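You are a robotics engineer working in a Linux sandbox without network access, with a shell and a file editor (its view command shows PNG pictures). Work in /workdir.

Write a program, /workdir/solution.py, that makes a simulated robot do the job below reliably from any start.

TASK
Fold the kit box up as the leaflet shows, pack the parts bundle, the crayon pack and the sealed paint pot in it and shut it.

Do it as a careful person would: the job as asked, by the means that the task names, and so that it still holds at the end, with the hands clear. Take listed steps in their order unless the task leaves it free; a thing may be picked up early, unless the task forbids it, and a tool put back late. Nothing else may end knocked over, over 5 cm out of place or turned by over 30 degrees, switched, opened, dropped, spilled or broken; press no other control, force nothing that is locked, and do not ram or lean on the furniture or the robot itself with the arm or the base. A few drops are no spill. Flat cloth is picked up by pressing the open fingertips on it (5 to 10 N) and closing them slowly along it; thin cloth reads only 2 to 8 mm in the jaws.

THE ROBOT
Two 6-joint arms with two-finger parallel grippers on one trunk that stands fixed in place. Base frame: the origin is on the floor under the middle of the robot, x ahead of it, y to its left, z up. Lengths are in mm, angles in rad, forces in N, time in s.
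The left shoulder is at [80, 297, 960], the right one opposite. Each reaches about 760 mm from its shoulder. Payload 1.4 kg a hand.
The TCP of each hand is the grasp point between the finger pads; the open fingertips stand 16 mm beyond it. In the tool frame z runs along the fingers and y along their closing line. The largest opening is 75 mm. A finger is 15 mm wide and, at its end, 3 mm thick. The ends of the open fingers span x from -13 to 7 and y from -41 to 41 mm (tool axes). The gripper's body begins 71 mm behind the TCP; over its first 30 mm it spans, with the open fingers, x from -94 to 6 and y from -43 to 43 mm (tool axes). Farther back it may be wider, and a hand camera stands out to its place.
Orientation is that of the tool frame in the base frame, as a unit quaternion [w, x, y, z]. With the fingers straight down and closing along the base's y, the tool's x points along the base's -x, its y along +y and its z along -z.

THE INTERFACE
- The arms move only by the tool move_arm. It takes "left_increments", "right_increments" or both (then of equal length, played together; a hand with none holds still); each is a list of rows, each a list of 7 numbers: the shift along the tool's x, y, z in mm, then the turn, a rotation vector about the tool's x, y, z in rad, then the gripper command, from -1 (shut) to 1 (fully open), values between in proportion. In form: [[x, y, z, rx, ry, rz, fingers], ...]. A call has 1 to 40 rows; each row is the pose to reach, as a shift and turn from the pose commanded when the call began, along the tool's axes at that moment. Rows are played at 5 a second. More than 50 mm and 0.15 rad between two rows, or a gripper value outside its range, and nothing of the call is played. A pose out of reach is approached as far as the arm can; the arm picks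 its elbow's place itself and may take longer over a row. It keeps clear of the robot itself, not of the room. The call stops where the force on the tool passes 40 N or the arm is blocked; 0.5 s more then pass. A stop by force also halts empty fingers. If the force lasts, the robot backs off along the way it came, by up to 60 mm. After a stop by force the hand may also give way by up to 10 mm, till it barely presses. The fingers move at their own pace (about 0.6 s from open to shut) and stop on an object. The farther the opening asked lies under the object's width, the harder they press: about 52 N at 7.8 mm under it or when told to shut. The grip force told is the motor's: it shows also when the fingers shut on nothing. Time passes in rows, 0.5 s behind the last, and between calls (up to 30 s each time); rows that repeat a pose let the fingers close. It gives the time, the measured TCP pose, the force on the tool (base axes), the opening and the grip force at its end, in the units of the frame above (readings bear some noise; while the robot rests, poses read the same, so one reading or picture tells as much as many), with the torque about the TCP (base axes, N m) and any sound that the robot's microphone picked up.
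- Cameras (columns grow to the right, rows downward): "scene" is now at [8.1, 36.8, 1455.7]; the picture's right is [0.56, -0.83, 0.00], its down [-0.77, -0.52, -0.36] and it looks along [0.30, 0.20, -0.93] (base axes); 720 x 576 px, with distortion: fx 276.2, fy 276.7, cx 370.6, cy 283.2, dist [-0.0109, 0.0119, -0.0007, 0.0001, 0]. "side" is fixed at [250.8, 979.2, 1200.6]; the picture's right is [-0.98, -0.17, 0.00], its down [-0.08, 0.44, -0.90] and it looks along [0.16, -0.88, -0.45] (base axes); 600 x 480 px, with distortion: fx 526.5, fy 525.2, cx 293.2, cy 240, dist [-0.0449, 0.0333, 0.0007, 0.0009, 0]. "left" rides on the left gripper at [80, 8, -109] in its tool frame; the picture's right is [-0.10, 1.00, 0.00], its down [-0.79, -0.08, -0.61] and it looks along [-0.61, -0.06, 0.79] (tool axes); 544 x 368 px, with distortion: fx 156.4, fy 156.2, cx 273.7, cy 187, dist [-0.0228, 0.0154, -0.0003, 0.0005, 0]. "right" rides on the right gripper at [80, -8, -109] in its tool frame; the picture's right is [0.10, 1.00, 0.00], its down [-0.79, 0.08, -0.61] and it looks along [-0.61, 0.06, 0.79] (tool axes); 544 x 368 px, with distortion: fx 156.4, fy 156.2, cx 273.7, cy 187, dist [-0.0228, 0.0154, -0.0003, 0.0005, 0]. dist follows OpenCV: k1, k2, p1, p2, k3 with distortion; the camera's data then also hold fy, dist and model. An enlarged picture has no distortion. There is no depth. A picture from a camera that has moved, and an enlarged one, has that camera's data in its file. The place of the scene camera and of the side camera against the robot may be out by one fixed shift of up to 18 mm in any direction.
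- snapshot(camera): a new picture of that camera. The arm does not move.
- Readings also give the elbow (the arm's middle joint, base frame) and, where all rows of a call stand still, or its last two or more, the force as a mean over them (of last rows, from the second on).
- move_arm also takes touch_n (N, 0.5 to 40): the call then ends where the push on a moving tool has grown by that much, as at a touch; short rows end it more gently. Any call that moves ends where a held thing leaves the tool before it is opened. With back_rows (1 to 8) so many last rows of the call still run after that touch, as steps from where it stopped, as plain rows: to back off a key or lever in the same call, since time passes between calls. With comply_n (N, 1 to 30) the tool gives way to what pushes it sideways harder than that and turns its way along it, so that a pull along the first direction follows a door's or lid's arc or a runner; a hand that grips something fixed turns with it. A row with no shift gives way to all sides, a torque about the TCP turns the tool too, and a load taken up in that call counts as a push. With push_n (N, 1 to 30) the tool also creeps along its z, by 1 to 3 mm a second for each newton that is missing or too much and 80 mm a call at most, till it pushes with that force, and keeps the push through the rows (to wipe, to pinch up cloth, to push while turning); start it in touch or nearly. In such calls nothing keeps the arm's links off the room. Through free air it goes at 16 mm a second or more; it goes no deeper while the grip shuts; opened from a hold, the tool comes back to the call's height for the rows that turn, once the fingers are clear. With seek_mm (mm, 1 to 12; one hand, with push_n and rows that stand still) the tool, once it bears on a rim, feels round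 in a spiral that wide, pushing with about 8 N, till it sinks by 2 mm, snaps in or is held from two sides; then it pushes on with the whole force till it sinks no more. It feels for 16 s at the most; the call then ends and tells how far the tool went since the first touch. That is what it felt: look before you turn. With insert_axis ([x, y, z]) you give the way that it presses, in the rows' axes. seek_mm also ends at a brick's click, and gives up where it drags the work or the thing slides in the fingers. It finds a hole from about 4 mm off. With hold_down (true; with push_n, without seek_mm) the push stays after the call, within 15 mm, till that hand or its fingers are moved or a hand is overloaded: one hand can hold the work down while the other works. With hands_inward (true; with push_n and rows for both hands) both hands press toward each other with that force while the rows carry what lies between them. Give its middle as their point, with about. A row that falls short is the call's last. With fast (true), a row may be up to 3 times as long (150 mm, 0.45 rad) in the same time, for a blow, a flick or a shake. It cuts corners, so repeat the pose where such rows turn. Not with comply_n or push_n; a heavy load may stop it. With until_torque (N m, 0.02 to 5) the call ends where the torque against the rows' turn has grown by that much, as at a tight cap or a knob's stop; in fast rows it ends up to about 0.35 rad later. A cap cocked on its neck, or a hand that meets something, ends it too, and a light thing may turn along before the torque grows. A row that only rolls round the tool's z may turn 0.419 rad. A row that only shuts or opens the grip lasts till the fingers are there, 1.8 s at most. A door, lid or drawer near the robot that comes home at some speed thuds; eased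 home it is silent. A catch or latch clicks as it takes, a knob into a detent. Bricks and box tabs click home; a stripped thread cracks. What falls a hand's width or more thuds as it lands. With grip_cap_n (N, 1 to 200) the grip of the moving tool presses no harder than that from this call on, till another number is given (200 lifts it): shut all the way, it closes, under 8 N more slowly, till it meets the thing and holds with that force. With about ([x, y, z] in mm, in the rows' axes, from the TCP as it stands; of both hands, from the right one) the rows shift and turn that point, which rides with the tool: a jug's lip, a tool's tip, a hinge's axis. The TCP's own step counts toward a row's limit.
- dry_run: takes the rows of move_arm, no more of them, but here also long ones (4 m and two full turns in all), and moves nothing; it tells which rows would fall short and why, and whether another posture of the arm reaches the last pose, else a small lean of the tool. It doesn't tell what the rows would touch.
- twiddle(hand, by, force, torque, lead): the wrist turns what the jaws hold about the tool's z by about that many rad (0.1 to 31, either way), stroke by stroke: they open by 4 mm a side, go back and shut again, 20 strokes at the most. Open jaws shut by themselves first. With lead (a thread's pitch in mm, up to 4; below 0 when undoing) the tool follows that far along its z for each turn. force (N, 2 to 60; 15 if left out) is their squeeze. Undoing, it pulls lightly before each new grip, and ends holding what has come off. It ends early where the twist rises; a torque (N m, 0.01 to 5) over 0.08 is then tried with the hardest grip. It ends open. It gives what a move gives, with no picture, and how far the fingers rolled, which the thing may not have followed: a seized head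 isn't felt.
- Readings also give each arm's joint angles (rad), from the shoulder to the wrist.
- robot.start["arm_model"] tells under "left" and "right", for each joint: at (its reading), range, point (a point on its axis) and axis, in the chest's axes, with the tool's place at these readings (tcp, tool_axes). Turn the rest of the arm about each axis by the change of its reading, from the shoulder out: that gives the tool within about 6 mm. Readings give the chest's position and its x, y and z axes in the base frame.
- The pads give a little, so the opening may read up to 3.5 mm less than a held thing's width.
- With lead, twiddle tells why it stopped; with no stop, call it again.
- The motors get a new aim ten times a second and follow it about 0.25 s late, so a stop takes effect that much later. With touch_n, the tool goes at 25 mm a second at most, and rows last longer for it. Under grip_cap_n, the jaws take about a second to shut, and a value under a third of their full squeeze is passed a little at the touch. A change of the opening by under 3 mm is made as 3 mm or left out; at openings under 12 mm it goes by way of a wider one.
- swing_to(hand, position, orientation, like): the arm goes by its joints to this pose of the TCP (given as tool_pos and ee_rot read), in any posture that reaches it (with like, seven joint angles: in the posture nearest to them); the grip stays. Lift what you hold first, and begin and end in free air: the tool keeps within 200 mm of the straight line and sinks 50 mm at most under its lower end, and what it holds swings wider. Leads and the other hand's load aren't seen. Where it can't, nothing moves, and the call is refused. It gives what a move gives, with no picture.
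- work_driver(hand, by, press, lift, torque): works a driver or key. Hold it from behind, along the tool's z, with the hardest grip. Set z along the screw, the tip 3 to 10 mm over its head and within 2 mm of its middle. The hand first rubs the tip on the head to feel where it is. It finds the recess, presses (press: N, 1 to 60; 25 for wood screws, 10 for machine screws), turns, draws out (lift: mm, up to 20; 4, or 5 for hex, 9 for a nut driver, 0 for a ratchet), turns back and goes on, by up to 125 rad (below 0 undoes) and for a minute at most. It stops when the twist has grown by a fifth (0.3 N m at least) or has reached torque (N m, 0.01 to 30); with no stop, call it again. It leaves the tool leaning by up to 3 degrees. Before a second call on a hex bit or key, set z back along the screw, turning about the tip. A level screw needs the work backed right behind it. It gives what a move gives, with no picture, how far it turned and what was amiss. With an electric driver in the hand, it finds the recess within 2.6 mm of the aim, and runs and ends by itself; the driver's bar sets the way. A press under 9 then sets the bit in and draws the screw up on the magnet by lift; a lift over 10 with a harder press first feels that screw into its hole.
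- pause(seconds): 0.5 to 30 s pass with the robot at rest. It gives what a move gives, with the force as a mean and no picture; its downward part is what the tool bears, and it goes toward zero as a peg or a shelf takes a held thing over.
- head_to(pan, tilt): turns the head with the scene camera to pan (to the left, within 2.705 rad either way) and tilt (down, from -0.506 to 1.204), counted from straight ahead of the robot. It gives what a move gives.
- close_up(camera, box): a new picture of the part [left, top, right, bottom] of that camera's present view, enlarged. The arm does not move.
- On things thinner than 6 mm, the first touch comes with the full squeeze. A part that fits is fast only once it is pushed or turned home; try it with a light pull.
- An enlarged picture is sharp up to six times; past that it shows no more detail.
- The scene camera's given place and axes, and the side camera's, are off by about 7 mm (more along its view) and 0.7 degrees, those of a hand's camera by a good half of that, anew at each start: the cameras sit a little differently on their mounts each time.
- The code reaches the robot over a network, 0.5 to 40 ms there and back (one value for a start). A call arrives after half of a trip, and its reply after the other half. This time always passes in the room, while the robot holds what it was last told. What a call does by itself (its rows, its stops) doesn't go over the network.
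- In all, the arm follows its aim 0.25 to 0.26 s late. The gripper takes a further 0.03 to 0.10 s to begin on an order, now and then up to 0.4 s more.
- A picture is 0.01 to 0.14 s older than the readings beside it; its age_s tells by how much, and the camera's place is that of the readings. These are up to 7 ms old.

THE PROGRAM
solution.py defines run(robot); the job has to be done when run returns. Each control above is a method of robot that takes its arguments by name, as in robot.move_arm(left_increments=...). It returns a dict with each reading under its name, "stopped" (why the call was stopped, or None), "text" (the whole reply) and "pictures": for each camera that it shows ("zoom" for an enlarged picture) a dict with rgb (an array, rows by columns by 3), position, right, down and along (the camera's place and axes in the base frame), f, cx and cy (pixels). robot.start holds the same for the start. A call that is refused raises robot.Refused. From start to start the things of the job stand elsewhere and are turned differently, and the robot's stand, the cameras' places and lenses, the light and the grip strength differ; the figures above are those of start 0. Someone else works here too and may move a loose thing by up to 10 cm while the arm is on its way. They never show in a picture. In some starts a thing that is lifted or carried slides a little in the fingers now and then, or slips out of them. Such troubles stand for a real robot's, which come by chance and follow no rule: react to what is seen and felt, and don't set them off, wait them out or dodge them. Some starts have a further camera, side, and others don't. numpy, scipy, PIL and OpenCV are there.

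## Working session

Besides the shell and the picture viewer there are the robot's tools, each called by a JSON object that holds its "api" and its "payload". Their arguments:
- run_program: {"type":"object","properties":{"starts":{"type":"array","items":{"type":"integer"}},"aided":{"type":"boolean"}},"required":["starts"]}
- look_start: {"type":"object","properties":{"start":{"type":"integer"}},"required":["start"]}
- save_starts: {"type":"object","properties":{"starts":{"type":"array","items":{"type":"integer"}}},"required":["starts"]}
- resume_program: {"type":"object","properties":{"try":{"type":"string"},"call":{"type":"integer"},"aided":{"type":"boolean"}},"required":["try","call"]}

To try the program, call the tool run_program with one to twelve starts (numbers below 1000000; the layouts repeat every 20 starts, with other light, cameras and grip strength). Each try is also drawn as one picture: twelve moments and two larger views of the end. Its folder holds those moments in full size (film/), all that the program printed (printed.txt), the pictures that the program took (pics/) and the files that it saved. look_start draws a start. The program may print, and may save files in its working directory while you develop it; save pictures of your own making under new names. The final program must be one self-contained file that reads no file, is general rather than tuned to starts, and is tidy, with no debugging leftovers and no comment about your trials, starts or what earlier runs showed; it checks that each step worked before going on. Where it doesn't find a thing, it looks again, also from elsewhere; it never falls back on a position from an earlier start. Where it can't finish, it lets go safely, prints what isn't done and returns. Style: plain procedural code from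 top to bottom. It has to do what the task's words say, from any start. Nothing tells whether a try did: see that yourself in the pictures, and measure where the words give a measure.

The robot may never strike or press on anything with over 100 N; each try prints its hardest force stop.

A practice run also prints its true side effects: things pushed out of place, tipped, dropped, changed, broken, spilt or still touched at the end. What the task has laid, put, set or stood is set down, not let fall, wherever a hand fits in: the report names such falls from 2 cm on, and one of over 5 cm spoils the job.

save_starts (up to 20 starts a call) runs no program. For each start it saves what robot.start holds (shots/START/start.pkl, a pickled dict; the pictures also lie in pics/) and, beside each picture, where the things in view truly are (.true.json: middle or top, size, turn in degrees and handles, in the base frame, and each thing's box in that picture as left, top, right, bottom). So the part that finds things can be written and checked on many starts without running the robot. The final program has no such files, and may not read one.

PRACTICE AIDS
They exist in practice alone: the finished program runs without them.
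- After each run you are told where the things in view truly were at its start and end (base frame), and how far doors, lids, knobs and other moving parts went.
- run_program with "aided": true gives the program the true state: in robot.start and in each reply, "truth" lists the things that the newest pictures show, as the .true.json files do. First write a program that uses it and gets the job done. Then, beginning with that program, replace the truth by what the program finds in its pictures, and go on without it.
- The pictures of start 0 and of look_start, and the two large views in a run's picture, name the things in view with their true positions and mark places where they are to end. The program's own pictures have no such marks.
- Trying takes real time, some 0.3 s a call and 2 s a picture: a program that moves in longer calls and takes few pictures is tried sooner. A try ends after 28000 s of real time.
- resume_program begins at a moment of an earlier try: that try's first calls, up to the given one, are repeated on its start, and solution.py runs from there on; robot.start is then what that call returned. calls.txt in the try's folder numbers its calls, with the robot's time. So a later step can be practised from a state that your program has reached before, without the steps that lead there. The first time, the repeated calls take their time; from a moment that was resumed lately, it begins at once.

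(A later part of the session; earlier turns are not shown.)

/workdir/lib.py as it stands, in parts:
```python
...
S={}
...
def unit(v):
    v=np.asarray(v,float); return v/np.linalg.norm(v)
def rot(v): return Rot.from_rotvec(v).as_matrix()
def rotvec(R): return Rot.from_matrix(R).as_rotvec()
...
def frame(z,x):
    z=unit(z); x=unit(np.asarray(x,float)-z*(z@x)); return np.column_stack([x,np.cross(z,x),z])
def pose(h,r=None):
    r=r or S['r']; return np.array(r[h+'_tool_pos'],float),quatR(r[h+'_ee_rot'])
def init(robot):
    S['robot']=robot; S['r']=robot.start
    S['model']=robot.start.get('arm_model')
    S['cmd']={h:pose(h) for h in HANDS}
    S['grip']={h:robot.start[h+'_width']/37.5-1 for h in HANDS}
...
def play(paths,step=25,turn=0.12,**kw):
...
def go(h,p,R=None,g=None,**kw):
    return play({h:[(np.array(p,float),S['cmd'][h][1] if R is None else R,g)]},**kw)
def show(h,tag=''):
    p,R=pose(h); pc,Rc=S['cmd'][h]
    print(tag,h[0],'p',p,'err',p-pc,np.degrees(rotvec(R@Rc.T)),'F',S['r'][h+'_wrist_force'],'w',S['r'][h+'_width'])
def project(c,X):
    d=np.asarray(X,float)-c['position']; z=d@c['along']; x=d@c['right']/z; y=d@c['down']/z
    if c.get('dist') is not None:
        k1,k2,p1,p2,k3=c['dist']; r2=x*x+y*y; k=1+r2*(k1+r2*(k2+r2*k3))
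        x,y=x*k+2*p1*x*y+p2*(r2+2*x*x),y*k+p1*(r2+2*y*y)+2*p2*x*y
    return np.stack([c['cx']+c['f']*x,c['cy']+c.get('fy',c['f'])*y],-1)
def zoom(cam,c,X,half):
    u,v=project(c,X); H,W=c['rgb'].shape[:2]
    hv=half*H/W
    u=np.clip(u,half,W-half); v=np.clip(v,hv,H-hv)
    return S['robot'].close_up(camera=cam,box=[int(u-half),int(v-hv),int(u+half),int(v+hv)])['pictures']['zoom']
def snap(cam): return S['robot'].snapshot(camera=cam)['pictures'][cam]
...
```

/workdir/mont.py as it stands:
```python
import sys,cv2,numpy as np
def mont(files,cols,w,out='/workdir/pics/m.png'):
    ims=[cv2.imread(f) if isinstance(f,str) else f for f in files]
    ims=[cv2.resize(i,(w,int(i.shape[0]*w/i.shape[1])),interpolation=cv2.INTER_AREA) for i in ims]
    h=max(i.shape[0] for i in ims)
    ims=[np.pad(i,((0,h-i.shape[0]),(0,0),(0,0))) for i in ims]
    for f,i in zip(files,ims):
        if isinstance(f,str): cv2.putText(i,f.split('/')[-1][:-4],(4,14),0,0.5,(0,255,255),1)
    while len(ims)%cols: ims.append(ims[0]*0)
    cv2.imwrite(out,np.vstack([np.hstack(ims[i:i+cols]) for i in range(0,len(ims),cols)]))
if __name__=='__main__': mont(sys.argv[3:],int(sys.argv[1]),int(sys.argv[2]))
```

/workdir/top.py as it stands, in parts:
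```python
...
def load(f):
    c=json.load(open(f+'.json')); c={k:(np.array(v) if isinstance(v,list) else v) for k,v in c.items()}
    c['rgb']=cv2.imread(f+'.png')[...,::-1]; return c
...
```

View /workdir/pics/blank.png

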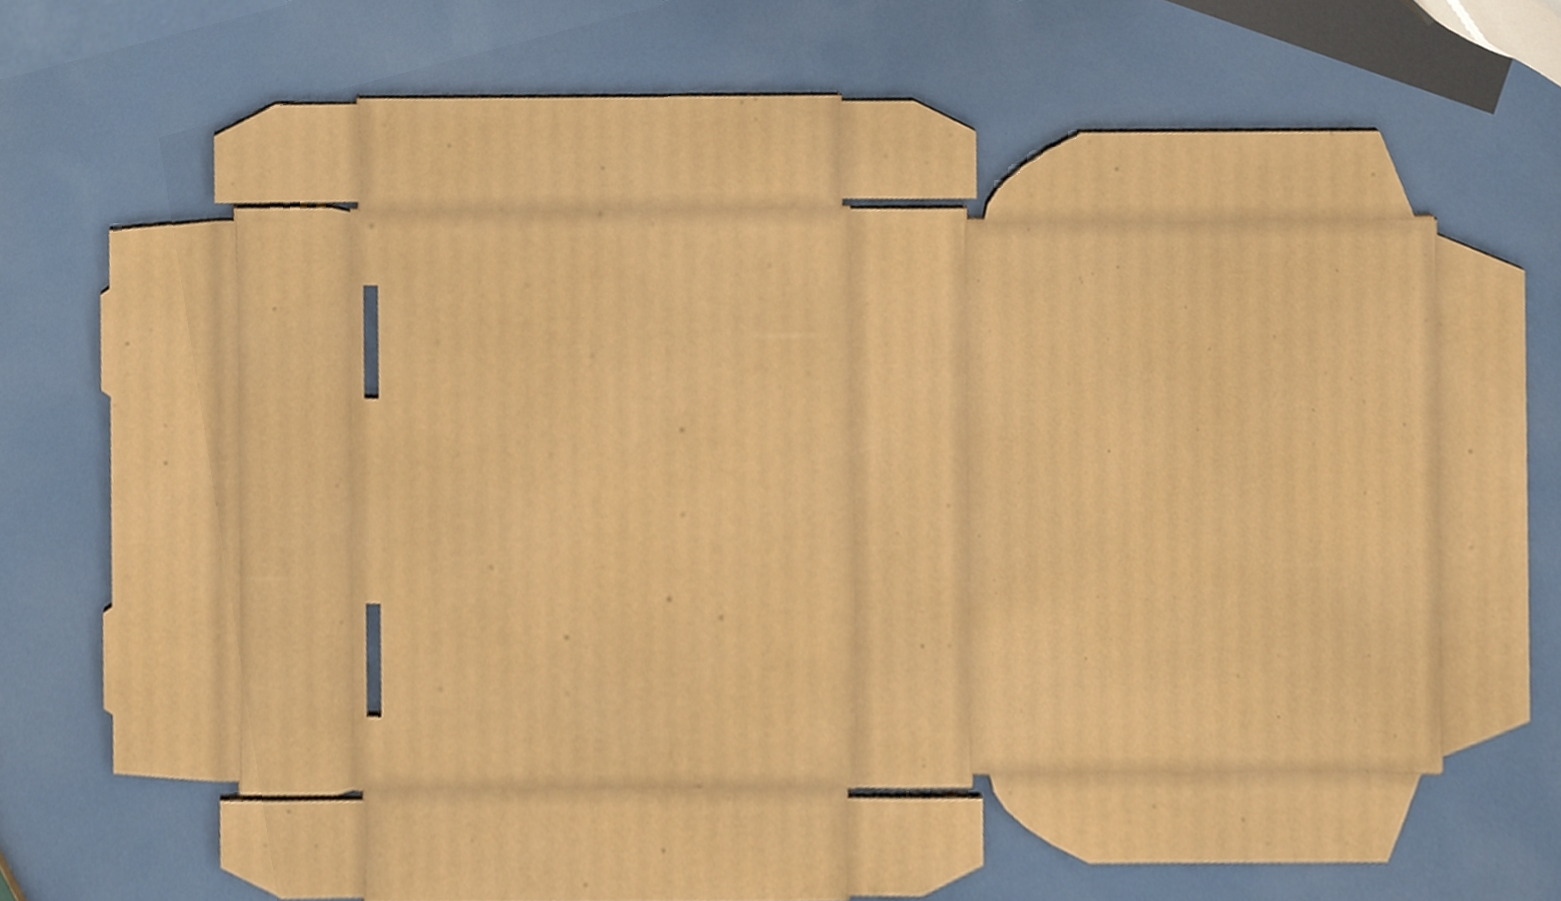

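```bash
cd /workdir; cat > vis.py <<'E'
from lib import *
from scipy.ndimage import map_coordinates
T=2.7
def mirror(p): return [(-u,v) for u,v in p[::-1]]
def whole(p): return p+mirror(p)
HALF=[(34.3,-160),(36,-162.8),(67.9,-162.8),(69.3,-160),(88.5,-160),(91.4,-119.1),(95.4,-119.1),(95.4,-87),(94.5,-82),(94.5,-79),(97.4,-79),
 (97.4,-125.2),(119,-125.2),(129.4,-105.4),(129.4,-79),(131.2,-79),(131.2,79),(129.4,79),(129.4,103.1),(119,123),(97.7,123),(97.7,79),(94.3,79),
 (94.3,119.7),(90.3,119.7),(90.3,125.6),(99,128.9),(109.5,140.3),(118.9,157.5),(118.9,254.5),(90.5,265.7),(90.4,272.6),(84.6,272.6),(73.4,301.4)]
OUTLINE=np.array(whole(HALF))
SLOT=[(33.5,-77.2),(33.5,-72.4),(70,-72.4),(70,-77.2)]
def flat_samples(step=6):
    P=[];N=[]
    for poly in (OUTLINE,np.array(SLOT),np.array(mirror(SLOT))):
        for a,b in zip(poly,np.roll(poly,-1,0)):
            L=np.linalg.norm(b-a)
            if L<8: continue
            d=(b-a)/L
            for s in np.linspace(3,L-3,max(2,int(L/step))):
                P.append([*(a+d*s),T]); N.append([d[1],-d[0],0])
    return np.array(P),np.array(N)
def cardness(rgb):
    f=cv2.GaussianBlur(rgb.astype(np.float32),(0,0),0.7)
    return f[...,0]-f[...,2]
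def fit_flat(c,R,t,dof='full',ranges=(30,16,8,4,2,2),prior=None):
    "pose (R,t) of the blank in the frame the camera's data are given in"
    P,N=flat_samples(); im=cardness(c['rgb']); H,W=im.shape
    for rng in ranges:
        X=P@R.T+t; uv=project(c,X); n=project(c,X+N@R.T*0.5)-uv
        tg=project(c,X+np.cross(N,[0,0,1])@R.T*0.5)-uv; tg/=np.linalg.norm(tg,axis=1)[:,None]
        n=n-tg*(n*tg).sum(1)[:,None]; sc=np.linalg.norm(n,axis=1)*2; n/=sc[:,None]/2
        m=int(max(3,rng*np.median(sc))); s=np.arange(-m-2,m+2.1,0.5)
        q=uv[:,None]+n[:,None]*s[None,:,None]
        pr=map_coordinates(im,[q[...,1],q[...,0]],order=1,cval=np.nan)
        g=np.nan_to_num(pr[:,:-4]-pr[:,4:]); s=s[2:-2]
        k=np.argmax(g*(1-0.3*np.abs(s)/m),1); k=np.clip(k,1,len(s)-2); i=np.arange(len(k))
        a,b,d=g[i,k-1],g[i,k],g[i,k+1]
        off=s[k]+np.clip(0.25*(a-d)/np.minimum(a-2*b+d,-1e-6),-.5,.5)
        ok=(b>25)&((X-c['position'])@c['along']>30)
        tgt=uv+n*off[:,None]
        for it in range(6):
            X=P@R.T+t; uv=project(c,X); e=((tgt-uv)*n).sum(1)
            J=[]
            for ax in np.eye(3): J.append(((project(c,X+ax*.1)-uv)*n).sum(1)*10)
            for ax in np.eye(3): J.append(((project(c,X+np.cross(ax*1e-3,X-t))-uv)*n).sum(1)*1e3)
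            J=np.array(J).T; w=ok/(1+(e/(sc*max(0.4,rng/4)))**2)**2
            reg=np.array([1e-4,1e-4,1e-3,30,30,1]) if rng<10 else np.array([1e-4,1e-4,3,1e5,1e5,1])
            if dof=='plane': reg[2:5]=1e12
            dx=np.linalg.solve(J.T@(J*w[:,None])+np.diag(reg),J.T@(w*e))
            t=t+dx[:3]; R=rot(dx[3:])@R
    good=ok&(np.abs(e/sc)<1)
    return R,t,good.sum(),np.sqrt(np.mean((e/sc)[good]**2))
def draw(c,polys,scale=1):
    im=cv2.resize(c['rgb'][...,::-1].copy(),None,fx=scale,fy=scale)
    for p in polys:
        p=np.asarray(p); p=np.concatenate([np.linspace(a,b,6) for a,b in zip(p,np.roll(p,-1,0))])
        cv2.polylines(im,[((project(c,p)+.5)*scale*16-8).astype(np.int32)],True,(0,255,0),1,cv2.LINE_AA,4)
    return im
E
cat > solution.py <<'E'
import sys,os,time; sys.path.insert(0,'/workdir')
from vis import *
def run(robot):
    init(robot)
    b=[t for t in robot.start['truth'] if t['name']=='kit box'][0]
    a=np.radians(b['yaw']); C=np.array(b['centre'])
    D=frame([0,0,-1],[-1,0,0]); rng=np.random.default_rng(0); log=[]
    for h,o,park in (('left','right',[300,-330,950]),('right','left',[230,500,980])):
        go(o,park,D)
        yaw0=0 if h=='left' else 0.8
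        for k in range(12):
            if k<10:
                yaw=yaw0+rng.uniform(-1.3,1.3)
                R=rot([*rng.uniform(-.3,.3,2),0])@rot([0,0,yaw])@D
                p=C+[*rng.uniform(-50,30,2),rng.uniform(50,110)]
                go(h,p,R)
            else:
                go(h,p+[20*(2*k-21),20*(2*k-21),0],R@rot([0,0,.2*(2*k-21)])); go(h,p,R)
            r=S['r']=robot.pause(seconds=0.5)
            c=snap(h); log.append((h,{k:v for k,v in r.items() if k not in('pictures',)},c,S['cmd'][h]))
        go(h,p+[0,0,80],D)
    pickle.dump((log,robot.start['arm_model']),open('log.pkl','wb'))
E
```

```text
(no output)
```

{"api": "run_program", "payload": {"starts": [18], "aided": true}}

```text
start 18: the program ran to its end; ended at 95 s after 80 calls; force stops 0; side effects: none; picture: runs/005_start18/film.png
truly, at the start (base frame, mm): kit box middle [376.0, 122.0, 741.0], turned 35.0 degrees; parts bundle middle [658.0, -39.0, 755.0], turned -37.0 degrees; kit box inside top [375.0, 123.0, 743.0], turned 35.0 degrees; crayon pack middle [610.0, -103.0, 755.0], turned -37.0 degrees; sealed paint pot middle [563.0, -168.0, 759.0], turned -37.0 degrees; kit box left side middle [284.0, 57.0, 741.0], turned to 0.0 degrees (shut 90.0, open 0.0); kit box left front ear middle [342.0, -25.0, 741.0], turned to 0.0 degrees (shut 90.0, open 0.0); kit box back wall middle [319.0, 204.0, 741.0], turned to -0.0 degrees (shut 90.0, open 0.0); kit box left back ear middle [227.0, 139.0, 741.0], turned to 0.0 degrees (shut 90.0, open 0.0); kit box front wall middle [434.0, 40.0, 741.0], turned to -0.0 degrees (shut 90.0, open 0.0); kit box wall top middle [446.0, 22.0, 741.0], turned to 0.0 degrees (shut 90.0, open 0.0); kit box right side middle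 [468.0, 187.0, 741.0], turned to 0.0 degrees (shut 90.0, open 0.0); kit box inner wall middle [459.0, 4.0, 741.0], turned to 0.0 degrees (shut 90.0, open 0.0); kit box lid middle [264.0, 282.0, 741.0], turned to 0.0 degrees (shut 90.0, open 0.0); kit box right back ear middle [411.0, 268.0, 741.0], turned to 0.0 degrees (shut 90.0, open 0.0); kit box left lid wing middle [178.0, 225.0, 741.0], turned to 0.0 degrees (shut 90.0, open 0.0)
truly, at the end (base frame, mm): kit box middle [376.0, 122.0, 741.0], turned 35.0 degrees; parts bundle middle [658.0, -39.0, 755.0], turned -37.0 degrees; kit box inside top [375.0, 123.0, 743.0], turned 35.0 degrees; crayon pack middle [610.0, -103.0, 755.0], turned -37.0 degrees; sealed paint pot middle [563.0, -168.0, 759.0], turned -37.0 degrees; kit box left side middle [284.0, 57.0, 741.0], turned to 0.0 degrees (shut 90.0, open 0.0); kit box back wall middle [319.0, 204.0, 741.0], turned to -0.0 degrees (shut 90.0, open 0.0); kit box left back ear middle [227.0, 139.0, 741.0], turned to 0.0 degrees (shut 90.0, open 0.0); kit box front wall middle [434.0, 40.0, 741.0], turned to -0.0 degrees (shut 90.0, open 0.0); kit box left front ear middle [342.0, -25.0, 741.0], turned to 0.0 degrees (shut 90.0, open 0.0); kit box wall top middle [446.0, 22.0, 741.0], turned to 0.0 degrees (shut 90.0, open 0.0); kit box right side middle [468.0, 187.0, 741.0], turned to 0.0 degrees (shut 90.0, open 0.0); kit box right back ear middle [411.0, 268.0, 741.0], turned to 0.0 degrees (shut 90.0, open 0.0); kit box inner wall middle [459.0, 4.0, 741.0], turned to 0.0 degrees (shut 90.0, open 0.0); kit box lid middle [264.0, 282.0, 741.0], turned to 0.0 degrees (shut 90.0, open 0.0); kit box left lid wing middle [178.0, 225.0, 741.0], turned to 0.0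 degrees (shut 90.0, open 0.0)
truly, parts that move: kit box left side turns from 90 (shut) to 0 (open) degrees: 0 at the start, 0 to 0 on the way, 0 at the end; kit box left front ear turns from 90 (shut) to 0 (open) degrees: 0 at the start, 0 to 0 on the way, 0 at the end; kit box back wall turns from 90 (shut) to 0 (open) degrees: -0 at the start, -0 to -0 on the way, -0 at the end; kit box left back ear turns from 90 (shut) to 0 (open) degrees: 0 at the start, 0 to 0 on the way, 0 at the end; kit box front wall turns from 90 (shut) to 0 (open) degrees: -0 at the start, -0 to -0 on the way, -0 at the end; kit box wall top turns from 90 (shut) to 0 (open) degrees: 0 at the start, 0 to 0 on the way, 0 at the end; kit box right side turns from 90 (shut) to 0 (open) degrees: 0 at the start, 0 to 0 on the way, 0 at the end; kit box inner wall turns from 90 (shut) to 0 (open) degrees: 0 at the start, 0 to 0 on the way, 0 at the end
   ! None ['right hand out of reach, approached as far as the arm can: row 18 (row 18: joint 4 at its end (1 is at the shoulder); short by 24.0 mm and 0.035 rad)']
   ! None ['right hand out of reach, approached as far as the arm can: row 6 (row 6: joint 4 at its end (1 is at the shoulder); short by 2.0 mm and 0.052 rad)']
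   ! None ["right hand out of reach, approached as far as the arm can: row 15 (row 15: the arm can't take that pose from this posture; short by 3.0 mm and 0.122 rad)"]
   ! None ["right hand out of reach, approached as far as the arm can: row 1 (row 1: the arm can't take that pose from this posture; short by 8.0 mm and 0.052 rad)"]
```

```bash
cd /workdir; cat > an1.py <<'E'
from vis import *
from mont import mont
import glob,sys
from scipy.optimize import least_squares
s=int(sys.argv[1])
log,model=pickle.load(open(sorted(glob.glob(f'runs/*start{s}/log.pkl'))[-1],'rb'))
x,y,a=np.load('truepose.npy')[s]; R0=rot([0,0,a]); t0=np.array([x,y,740]); ims=[]; out=[]
for h,r,c,cmd in log:
    R,t,n,rms=fit_flat(c,R0,t0)
    p,Rt=pose(h,r)
    A=R0@R.T; pt=A@(p-t)+t0; Rtt=A@Rt
    pf,Rf=fk(model[h],r[h+'_joint angles'])
    print(h[0],n,'%.2f'%rms,'true-read',pt-p,'in tool',Rt.T@(pt-p),np.degrees(rotvec(A)),'fk-read',pf-p,'read-cmd',p-cmd[0])
    ims.append(draw(c,[np.c_[OUTLINE,np.full(len(OUTLINE),T)]@R.T+t])); out.append((h,r[h+'_joint angles'],p,Rt,pt,Rtt))
pickle.dump((out,model),open(f'cal{s}.pkl','wb'))
mont(ims[:4]+ims[12:16],4,440)
E
python3 an1.py 18
```

```text
l 162 0.35 true-read [-6.4 11.3  1.8] in tool [ 1.6 12.1 -4.7] [ 0.5  3.  -0.2] fk-read [ 0.   0.3 -0.1] read-cmd [-2.6  0.4 -4.5]
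l 111 0.32 true-read [-2.3 10.4  9.5] in tool [-0.9 11.7 -8.1] [-0.1  3.1  0.6] fk-read [0.2 0.4 0. ] read-cmd [-1.3 -3.1  3.8]
l 193 0.32 true-read [-2.6  6.6  9.3] in tool [ -0.6   5.7 -10.2] [-0.5  2.8  0.4] fk-read [0.2 0.1 0.3] read-cmd [-4.2  0.5 -4.5]
l 123 0.28 true-read [ 0.6 15.8  3.4] in tool [ 6.3 14.5 -3.7] [1.1 2.9 0.4] fk-read [ 0.6 -0.2  0.5] read-cmd [-1.7  1.1 -3.3]
l 176 0.39 true-read [ 1.4  9.9 10.7] in tool [ -1.    9.3 -11.3] [-0.1  2.7  0.7] fk-read [0.2 0.3 0.1] read-cmd [0.8 0.4 2.9]
l 121 0.33 true-read [-5.5 12.4  3.6] in tool [-1.5 12.8 -5.4] [0.3 3.4 0.4] fk-read [ 0.4 -0.1  0.2] read-cmd [-2.4  2.1 -3.8]
l 151 0.30 true-read [ 4.5 11.2 11.4] in tool [-1.5 13.6 -9.6] [0.5 2.7 1.3] fk-read [0.2 0.  0. ] read-cmd [ 2.  -0.7  2.5]
l 129 0.34 true-read [-3.4 12.8  5.4] in tool [ 0.1 12.7 -6.5] [0.6 3.2 0.2] fk-read [0.3 0.  0.2] read-cmd [-3.   1.6 -6.7]
l 106 0.33 true-read [12.4 13.3  7.6] in tool [ 7.4 16.8 -7. ] [0.4 3.2 1.3] fk-read [0.4 0.5 0.3] read-cmd [ 3.7 -1.7  3.6]
l 92 0.23 true-read [ 3.1 16.6  4.4] in tool [ 3.6 15.4 -7.4] [0.5 3.6 0.1] fk-read [0.1 0.4 0.2] read-cmd [-3.2  1.6 -6.1]
l 106 0.32 true-read [ 3.4 16.5  4.7] in tool [ 2.9 15.4 -7.9] [0.5 3.4 0.2] fk-read [ 0.1 -0.2  0. ] read-cmd [-0.2  0.5 -0.6]
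l 99 0.32 true-read [ 4.1 18.6  4.4] in tool [ 3.3 17.5 -8. ] [0.4 3.5 0.5] fk-read [-0.4  0.2  0.4] read-cmd [-1.1  5.1 -3.7]
r 177 0.39 true-read [  1.4 -11.3  -5.3] in tool [ 5.3 -9.1  6.9] [-1.4  2.6  2.6] fk-read [-0.1  0.1 -0.5] read-cmd [ -0.  -16.4   7.6]
r 182 0.35 true-read [ 0.1 -9.8 -4.6] in tool [  0.1 -10.6   2. ] [-1.3  1.4  3.4] fk-read [ 0.6 -0.3  0.2] read-cmd [ -5.5 -23.7  -1.4]
r 210 0.29 true-read [ 1.1 -9.6 -3.6] in tool [ 5.  -9.   0.7] [-0.8  1.3  3.2] fk-read [ 0.4 -0.2 -0.1] read-cmd [ -3.  -21.5  10.9]
r 188 0.32 true-read [  2.8 -12.8  -4.7] in tool [11.6 -7.5  1.6] [-0.2  1.6  2.7] fk-read [ 0.3 -0.   0.1] read-cmd [ -0.8 -16.   15. ]
r 172 0.31 true-read [-0.6 -8.2 -1.9] in tool [-0.7 -8.4 -0.4] [-0.4  1.4  3.2] fk-read [ 0.4  0.1 -0. ] read-cmd [-45.5 -34.6   0.6]
r 171 0.23 true-read [  2.6 -10.9  -8. ] in tool [10.8 -4.4  7.3] [-2.3  2.2  3.2] fk-read [ 0.1 -0.5  0.2] read-cmd [  7.9 -51.9  13.3]
r 110 0.31 true-read [-0.9 -9.4 -3.4] in tool [-6.9 -7.2 -1. ] [-0.5  0.8  3.3] fk-read [-0.3  0.3  0.4] read-cmd [-20.4 -36.1   1.5]
r 202 0.30 true-read [  2.1 -11.1  -6.8] in tool [ 8.5 -8.7  5.1] [-1.9  2.   3.2] fk-read [-0.5 -0.1 -0. ] read-cmd [-15.2 -23.8   3.3]
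r 108 0.37 true-read [  1.3 -11.5  -5.7] in tool [-11.8  -4.2   3.2] [-1.5  1.7  3. ] fk-read [ 0.  -0.2 -0.4] read-cmd [11.3  1.7  6.2]
r 170 0.29 true-read [  3.3 -14.   -4. ] in tool [  3.6 -14.5  -0.8] [-0.4  1.2  2.6] fk-read [-0.  -0.4 -0.3] read-cmd [18.4 -2.5 15.6]
r 173 0.30 true-read [  1.7 -12.3  -3.5] in tool [  4.5 -12.   -0.7] [-0.4  1.2  3. ] fk-read [ 0.8 -0.2  0.2] read-cmd [15.7  1.3 22.7]
r 162 0.36 true-read [  5.  -12.6  -4.1] in tool [  3.4 -13.7  -0.3] [-0.7  1.8  2.6] fk-read [ 0.4 -0.3  0.3] read-cmd [-10.8  -8.2   4.6]/workdir/vis.py:56: RuntimeWarning: invalid value encountered in cast
  cv2.polylines(im,[((project(c,p)+.5)*scale*16-8).astype(np.int32)],True,(0,255,0),1,cv2.LINE_AA,4)
```

View /workdir/pics/m.png

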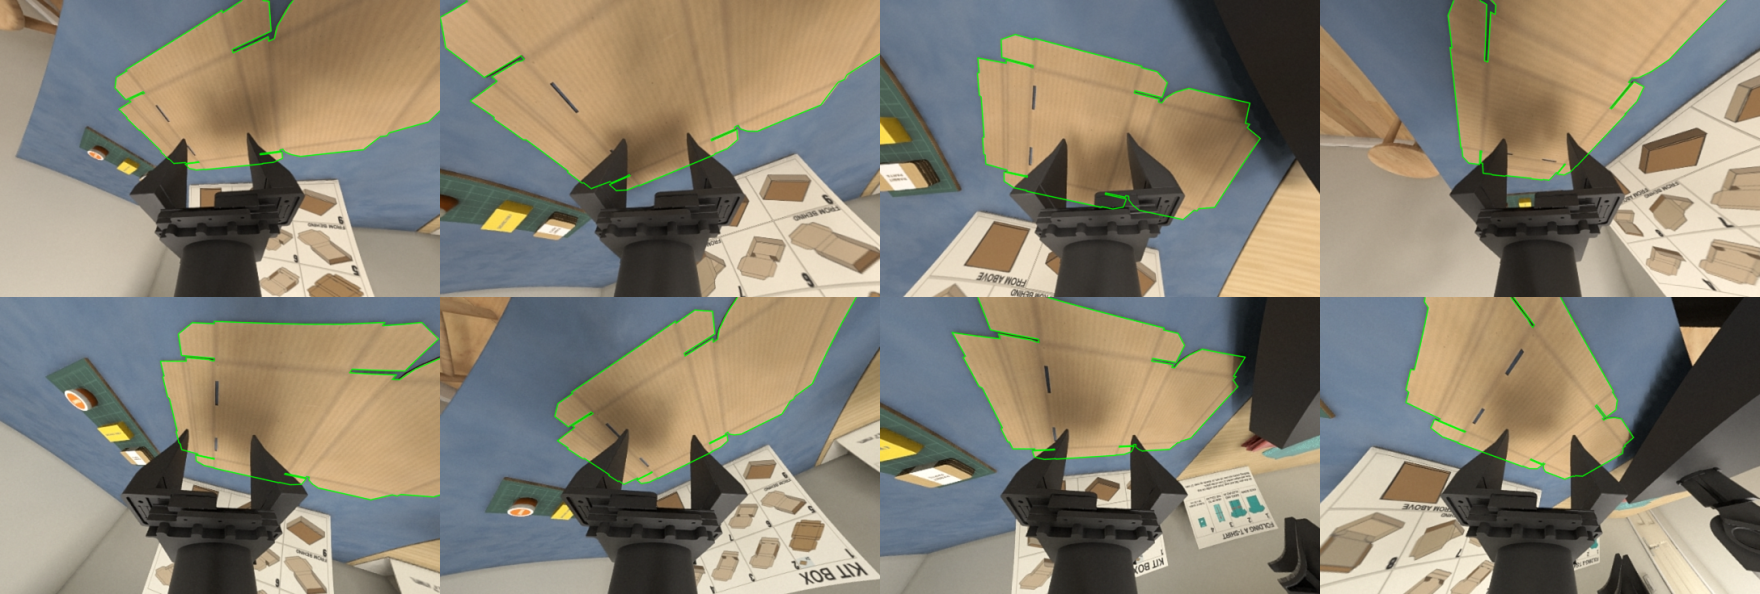

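```bash
cd /workdir
cat > an2.py <<'E'
from vis import *
import sys
from scipy.optimize import least_squares
np.set_printoptions(precision=2)
out,model=pickle.load(open(f'cal{sys.argv[1]}.pkl','rb'))
for h in HANDS:
    o=[x for x in out if x[0]==h]
    def res(x,show=False):
        dq=np.insert(x[:6],2,0); r=[]
        for _,q,p,R,pt,Rt in o:
            p0,R0=fk(model[h],q); p1,R1=fk(model[h],np.array(q)+dq)
            p1=p1+(p-p0); R1=R1@R0.T@R
            p1=p1+R1@x[6:9]+x[12:15]; R1=R1@rot(x[9:12])
            r.append(np.r_[p1-pt,np.degrees(rotvec(R1@Rt.T))*2])
        if show: print(np.array(r)*[1,1,1,.5,.5,.5])
        return np.r_[np.ravel(r),x[:6]/0.04*.7,x[6:9]/3*.7,x[9:12]/.007*.7,x[12:15]/.5]
    x=least_squares(res,np.zeros(15)).x; res(x,True)
    print(h,np.degrees(x[:6]),x[6:9],np.degrees(x[9:12]),x[12:15])
E
python3 an2.py 18
```

```text
[[ 1.81 -0.6   3.56 -0.29 -0.07  0.38]
 [-1.51  1.21 -1.9  -0.01  0.14  0.12]
 [ 0.33  1.24  0.63 -0.56 -0.2   0.25]
 [ 1.47 -1.85  2.93  0.01 -0.1   0.08]
 [-2.53  3.78 -1.69 -0.4   0.33  0.14]
 [ 0.38 -1.52  0.67 -0.37 -0.38 -0.1 ]
 [-3.06  0.38 -0.86 -0.27  0.49 -0.29]
 [ 0.71  0.85  0.38 -0.56 -0.2   0.21]
 [-2.71 -1.45 -0.06  0.59 -0.54 -0.57]
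 [ 0.06  0.65 -0.3   0.09 -0.78  0.25]
 [-0.46  0.88 -0.93  0.13 -0.68  0.18]
 [-1.08 -1.27 -0.41  0.17 -0.74 -0.11]]
left [-1.42  1.84 -2.16  2.42 -0.92 -0.94] [ 4.86  7.62 -9.55] [-0.15  0.79 -0.07] [ 1.65 -0.57 -0.51]
[[-1.08 -0.44  0.33 -0.58  0.48  0.21]
 [ 1.07 -0.63  0.42  0.17  0.13 -0.3 ]
 [ 1.   -1.64 -1.04  0.11 -0.02 -0.23]
 [-0.25  1.22 -0.02  0.07  0.05  0.22]
 [ 0.6  -1.65 -0.9  -0.    0.13 -0.24]
 [-0.36 -0.95  0.45 -0.23 -0.2  -0.13]
 [ 0.94 -0.66 -0.66 -0.05  0.14 -0.3 ]
 [-0.47  0.04  1.03 -0.05 -0.3  -0.08]
 [-0.38  1.7   0.49  0.32  0.25  0.07]
 [-0.83  1.63 -0.14  0.28  0.02  0.16]
 [ 0.96 -0.05 -0.83  0.24  0.01 -0.15]
 [-2.02  0.89  0.53  0.64 -0.4   0.15]]
right [-1.37  1.32 -0.61  1.66 -1.61 -4.14] [ 0.56  1.9  -3.05] [ 0.18 -0.22 -0.15] [0.21 0.13 0.08]
```

```bash
cd /workdir; python3 -c "
import cv2,numpy as np
from mont import mont
ims=[]
for s in (0,1,2,3,6,10,13,18):
  for h in ('left','right'):
    ims.append(cv2.resize(cv2.imread(f'shots/{s}/pics/000_{h}.png')[140:240,195:355],None,fx=2.5,fy=2.5,interpolation=cv2.INTER_CUBIC))
mont(ims,4,400)"
```

```text
(no output)
```

View /workdir/pics/m.png

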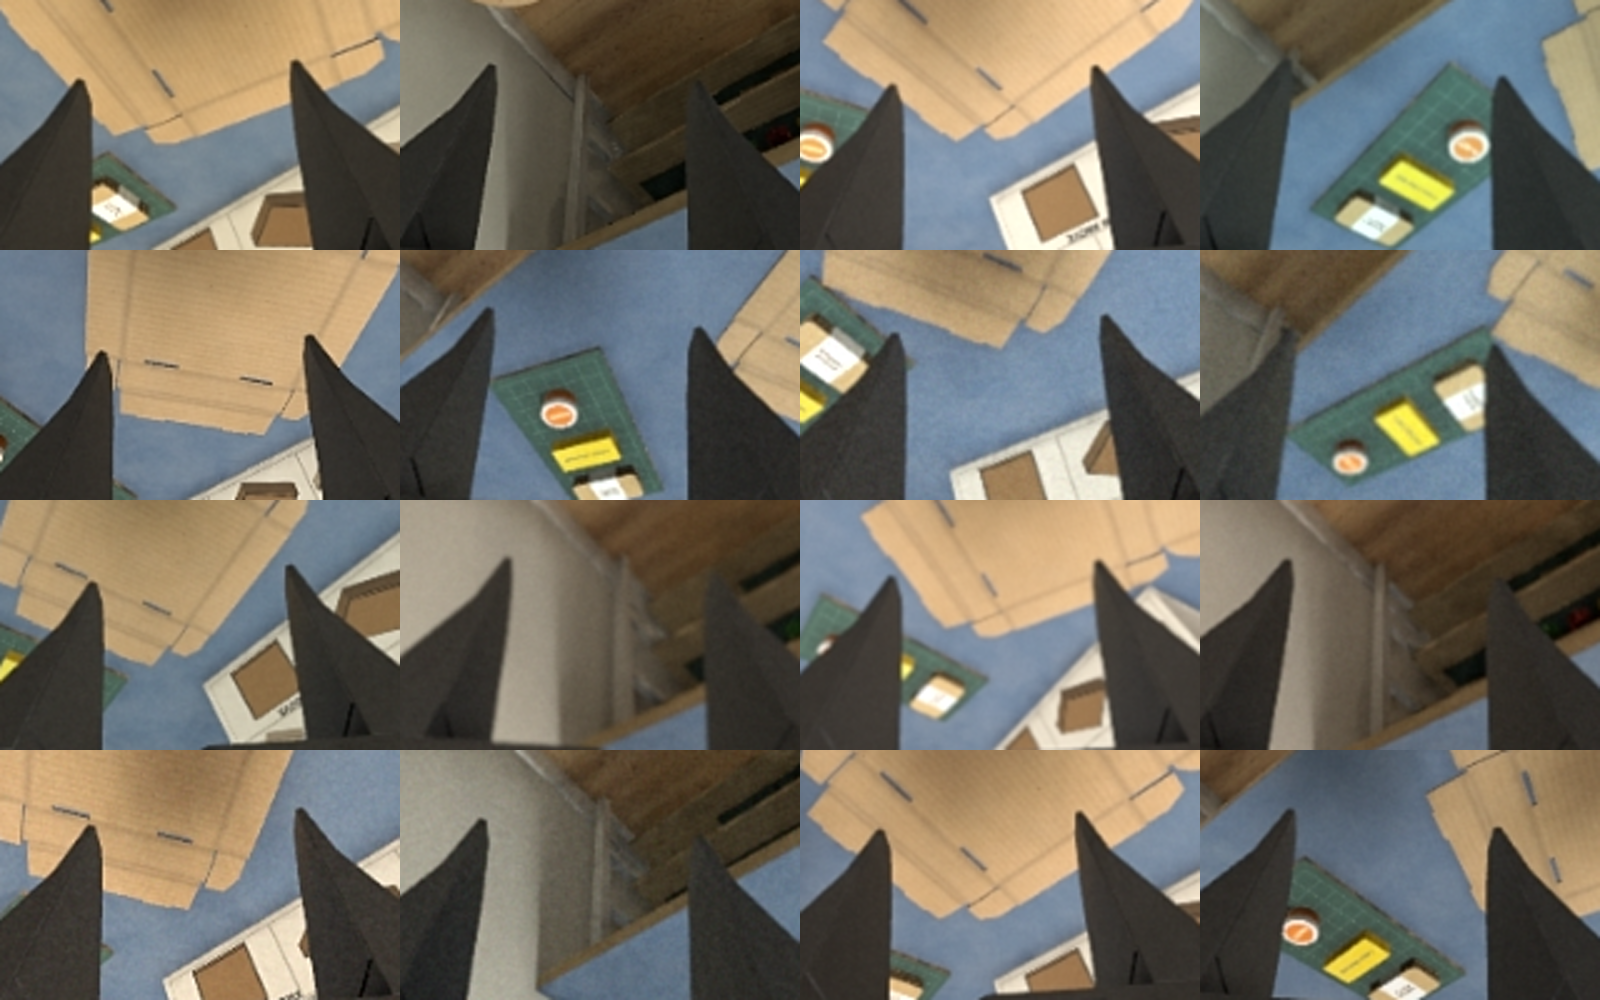

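```bash
cd /workdir; cat >> vis.py <<'E'
def moved(c,R,t):
    "the camera's data after the rigid motion x -> R x + t"
    return dict(c,position=R@c['position']+t,right=R@c['right'],down=R@c['down'],along=R@c['along'])
def in_tool(c,p,R): return moved(c,R.T,-R.T@p)
from scipy.optimize import least_squares
def eye_offset(ct,width=75):
    "ct: camera in tool frame; returns the shift of the camera that puts the fingertips where they are seen"
    tips=np.array([[5,-width/2-1.7,16],[5,width/2+1.7,16]]); seen=[]
    k=max(1,int(round(900/ct['f']))); red=ct['rgb'][...,0].astype(np.float32)
    for tip in tips:
        uv=project(ct,tip); up=unit(uv-project(ct,tip+[0,np.sign(tip[1])*1.5,-15])); px=ct['f']/145
        side=np.array([-up[1],up[0]]); a,b=np.meshgrid(np.arange(-18,16,.125),np.arange(-16,16,.125),indexing='ij')
        q=uv+px*(a[...,None]*up+b[...,None]*side)
        im=cv2.GaussianBlur(map_coordinates(red,[q[...,1],q[...,0]],order=1),(0,0),1.5)
        lo,hi=np.percentile(im,[3,70]); m=(im<(lo+hi)/2).astype(np.uint8)
        m=cv2.morphologyEx(m,cv2.MORPH_OPEN,np.ones((9,9)))
        n,lab=cv2.connectedComponents(m); m=lab==1+np.argmax(np.bincount(lab[:16].ravel(),minlength=n+1)[1:])
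        top=np.nonzero(m.any(1))[0].max(); col=np.nonzero(m[top-10:top-4])[1].mean()
        seen.append(uv+px*(a[top,0]*up+(col*.125-16)*side))
    seen=np.array(seen)
    o=least_squares(lambda d:(project(ct,tips-d)-seen).ravel(),np.zeros(3))
    return o.x,np.abs(o.fun).max()*145/ct['f']
E
cat > an3.py <<'E'
from vis import *
import glob
log,model=pickle.load(open(sorted(glob.glob(f'runs/*start18/log.pkl'))[-1],'rb'))
for h,r,c,cmd in log[::2]:
    ct=in_tool(c,*pose(h,r)); print(h,ct['position'],*eye_offset(ct))
D=[]
for s in range(20):
    d=pickle.load(open(f'shots/{s}/start.pkl','rb')); ct=in_tool(d['pictures']['left'],*pose('left',d)); e=eye_offset(ct); print(s,ct['position'],ct['f'],e[0],round(e[1],2)); D.append(e[0])
print(np.median(D,0),np.std(D,0))
E
python3 an3.py
```

```text
left [  81.2    8.8 -109. ] [ 3.1  6.2 -9.4] 0.2848317872695501
left [  80.1    8.9 -108.5] [  4.6   6.2 -10.5] 0.4144240627111132
left [  81.1    9.  -108.1] [  3.7   6.4 -10.9] 0.37948986505302307
left [  80.9    8.  -107.9] [  3.6   7.3 -11.3] 0.28758121808836545
left [  80.8    6.9 -108.1] [  3.5   8.5 -11.6] 0.48767577446381044
left [  81.7    7.6 -108.3] [  2.5   7.8 -10.6] 0.39037509594605363
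right [  79.8   -8.6 -110.2] [ 1.8  1.8 -4.4] 0.0388064618661933
right [  79.8   -8.  -110.4] [ 1.8  1.6 -3.9] 0.18919076188594142
right [  79.5   -7.7 -110.5] [ 1.8  1.  -3.9] 0.2212228602368115
right [  79.9   -7.5 -110.4] [ 1.7  1.  -3.8] 0.2686364099120268
right [  79.6   -7.4 -110.5] [ 1.9  0.7 -4.6] 0.28293492304443624
right [  79.8   -8.5 -110.5] [ 1.8  1.4 -3.7] 0.23946480212820212
0 [  79.     8.5 -108.5] 156.4 [-0.6  3.4 -0.1] 0.34
1 [  80.2    6.5 -108.7] 156.4 [ 4.7  3.2 -6.1] 0.35
2 [  79.9    6.  -108.4] 156.4 [-7.   2.2 -0.8] 14.76
3 [  81.4    8.1 -108.4] 156.4 [-6.4  1.7  4.7] 2.04
4 [  78.9    7.3 -108.5] 156.4 [-12.   -3.9   8.2] 7.46
5 [  79.8    9.1 -108.6] 156.4 [-15.5   1.   14.4] 5.67
6 [  76.5    6.7 -104.4] 156.4 [ 10.3   4.3 -15.4] 0.29
7 [  79.     6.8 -108.4] 156.4 [-4.  -2.1  5.8] 4.64
8 [  79.1    8.4 -108.4] 156.4 [-1.7 -3.8  4.2] 0.14
9 [  81.6    8.4 -108.3] 156.4 [-15.1  -3.4  12.3] 4.96
10 [  81.1    8.5 -108.1] 156.4 [ 0.3  0.7 -6.7] 0.59
11 [  79.     8.5 -108.8] 156.4 [-1.8 -0.6 -4.7] 0.2
12 [  79.     7.1 -108.4] 156.4 [ 11.7   5.  -13.8] 1.69
13 [  79.7    9.3 -108.5] 156.4 [ 0.4 -0.4 -5. ] 0.05
14 [  81.5    8.1 -108.2] 156.4 [ 0.9  1.9 -0.8] 0.09
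15 [  80.9    8.7 -108.4] 156.4 [-4.6 -0.3  0.9] 0.17
16 [  81.2    8.8 -108.4] 156.4 [ 23.7  -9.  -51.8] 1.16
17 [  81.5    8.2 -108.5] 156.4 [-2.6 -5.3 -3.1] 0.31
18 [  81.2    8.6 -108.6] 156.4 [  3.    6.5 -10.2] 0.23
19 [  80.5    9.  -108.7] 156.4 [ 3.6  1.7 -1.5] 0.19
[-1.1  0.8 -1.2] [ 8.9  3.7 13.4]
```

```bash
cd /workdir
cat > exp.py <<'E'
from vis import *
Z=np.array([0,0,1.])
def truth(r=None): return {t['name'].replace('kit box ',''):t for t in (r or S['r']).get('truth',[])}
SH={'left side':'LS','right side':'RS','left front ear':'LFE','right front ear':'RFE','front wall':'FW','wall top':'WT','inner wall':'IW','left back ear':'LBE','right back ear':'RBE','back wall':'BW','lid':'LID','left lid wing':'LW','right lid wing':'RW','lid flap':'FL'}
def angles():
    t=truth(); b=t.get('kit box')
    return ' '.join(f"{SH[k]}={t[k]['now']:.0f}" for k in SH if k in t and abs(t[k]['now'])>0.6)+(f" box {b['centre']} {b['yaw']} {b['tilt']}" if b else '')
def start_box():
    b=truth()['kit box']; B=(rot([0,0,np.radians(b['yaw'])]),np.array([*b['centre'][:2],740.]))
    S['B']={h:B for h in HANDS}; S['eye']={}
def look(h,eye=False):
    S['r']=S['robot'].pause(seconds=0.5)
    c=snap(h); p,R=pose(h); ct=in_tool(c,p,R)
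    if eye:
        d,e=eye_offset(ct,S['r'][h+'_width']); S['eye'][h]=ct['position']+d; print('eye',h,d,e)
    ct['position']=S['eye'][h]; c=moved(ct,R,p)
    R,t,n,rms=fit_flat(c,*S['B'][h]); print('look',h,n,'%.2f'%rms,t-S['B'][h][1]); S['B'][h]=(R,t)
def ori(cam,lean=0,toward=0):
    "tool axes in box frame: camera side at azimuth cam (deg), hand leaning by lean deg toward azimuth toward"
    a=np.radians(cam); b=np.radians(toward)
    return rot(np.radians(lean)*np.array([-np.sin(b),np.cos(b),0]))@frame([0,0,-1],[np.cos(a),np.sin(a),0])
def wp(h,p,R,g=None,tip=(0,0,16)):
    RB,t=S['B'][h]; return (t+RB@(np.array(p,float)-R@np.array(tip,float)),RB@R,g)
def at(h,p,R,g=None,tip=(0,0,16),**kw): return play({h:[wp(h,p,R,g,tip)]},**kw)
def where(h,tip=(0,0,16)):
    p,R=pose(h); RB,t=S['B'][h]; return RB.T@(p+R@np.array(tip,float)-t)
def say(h,tag='',tip=(0,0,16)):
    RB,t=S['B'][h]; p,R=S['cmd'][h]
    print(tag,h[0],'cmd',RB.T@(p+R@np.array(tip,float)-t),'at',where(h,tip),'F',RB.T@S['r'][h+'_wrist_force'],'w',S['r'][h+'_width'],angles())
def keep(name='state'): pickle.dump({k:v for k,v in S.items() if k not in('robot','r')},open(name+'.pkl','wb'))
def restore(robot,f): S.update(pickle.load(open(f,'rb'))); S['robot']=robot; S['r']=robot.start
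def sidepic(p=(0,0,20),half=110,cam='side'):
    RB,t=S['B']['left']; return zoom(cam,S['cams'][cam],t+RB@np.array(p,float),half)
E
cat > solution.py <<'E'
import sys,os,time; sys.path.insert(0,'/workdir')
from exp import *
def run(robot):
    init(robot); start_box(); S['cams']=robot.start['pictures']
    go('left',[260,330,960],frame([0,0,-1],[-1,0,0]))
    R=ori(180); at('right',[0,0,80],R); look('right',True)
    R=ori(100,15,180); at('right',[-150,0,60],R,-1); look('right')
    L=ori(90,15,30); at('left',[0,30,80],L); look('left',True)
    at('left',[20,10,20],L,-1); look('left'); at('left',[20,10,-12],L,step=8); say('left')
    at('right',[-145,0,15],R); look('right'); say('right')
    keep()
    tip=(0,0,16)
    for p in ([-142,0,4],[-142,0,-1],[-142,0,-4],[-134,0,-3],[-126,0,-3],[-120,0,-2],[-119,0,4],[-118,0,10],[-115,0,16],[-110,0,22],[-104,0,26],[-96,0,28],[-86,0,28],[-96,0,28],[-110,0,28],[-130,0,28],[-140,0,40]):
        at('right',p,R,step=4); say('right')
        if p[2]==10: c=snap('right')
E
```

```text
(no output)
```

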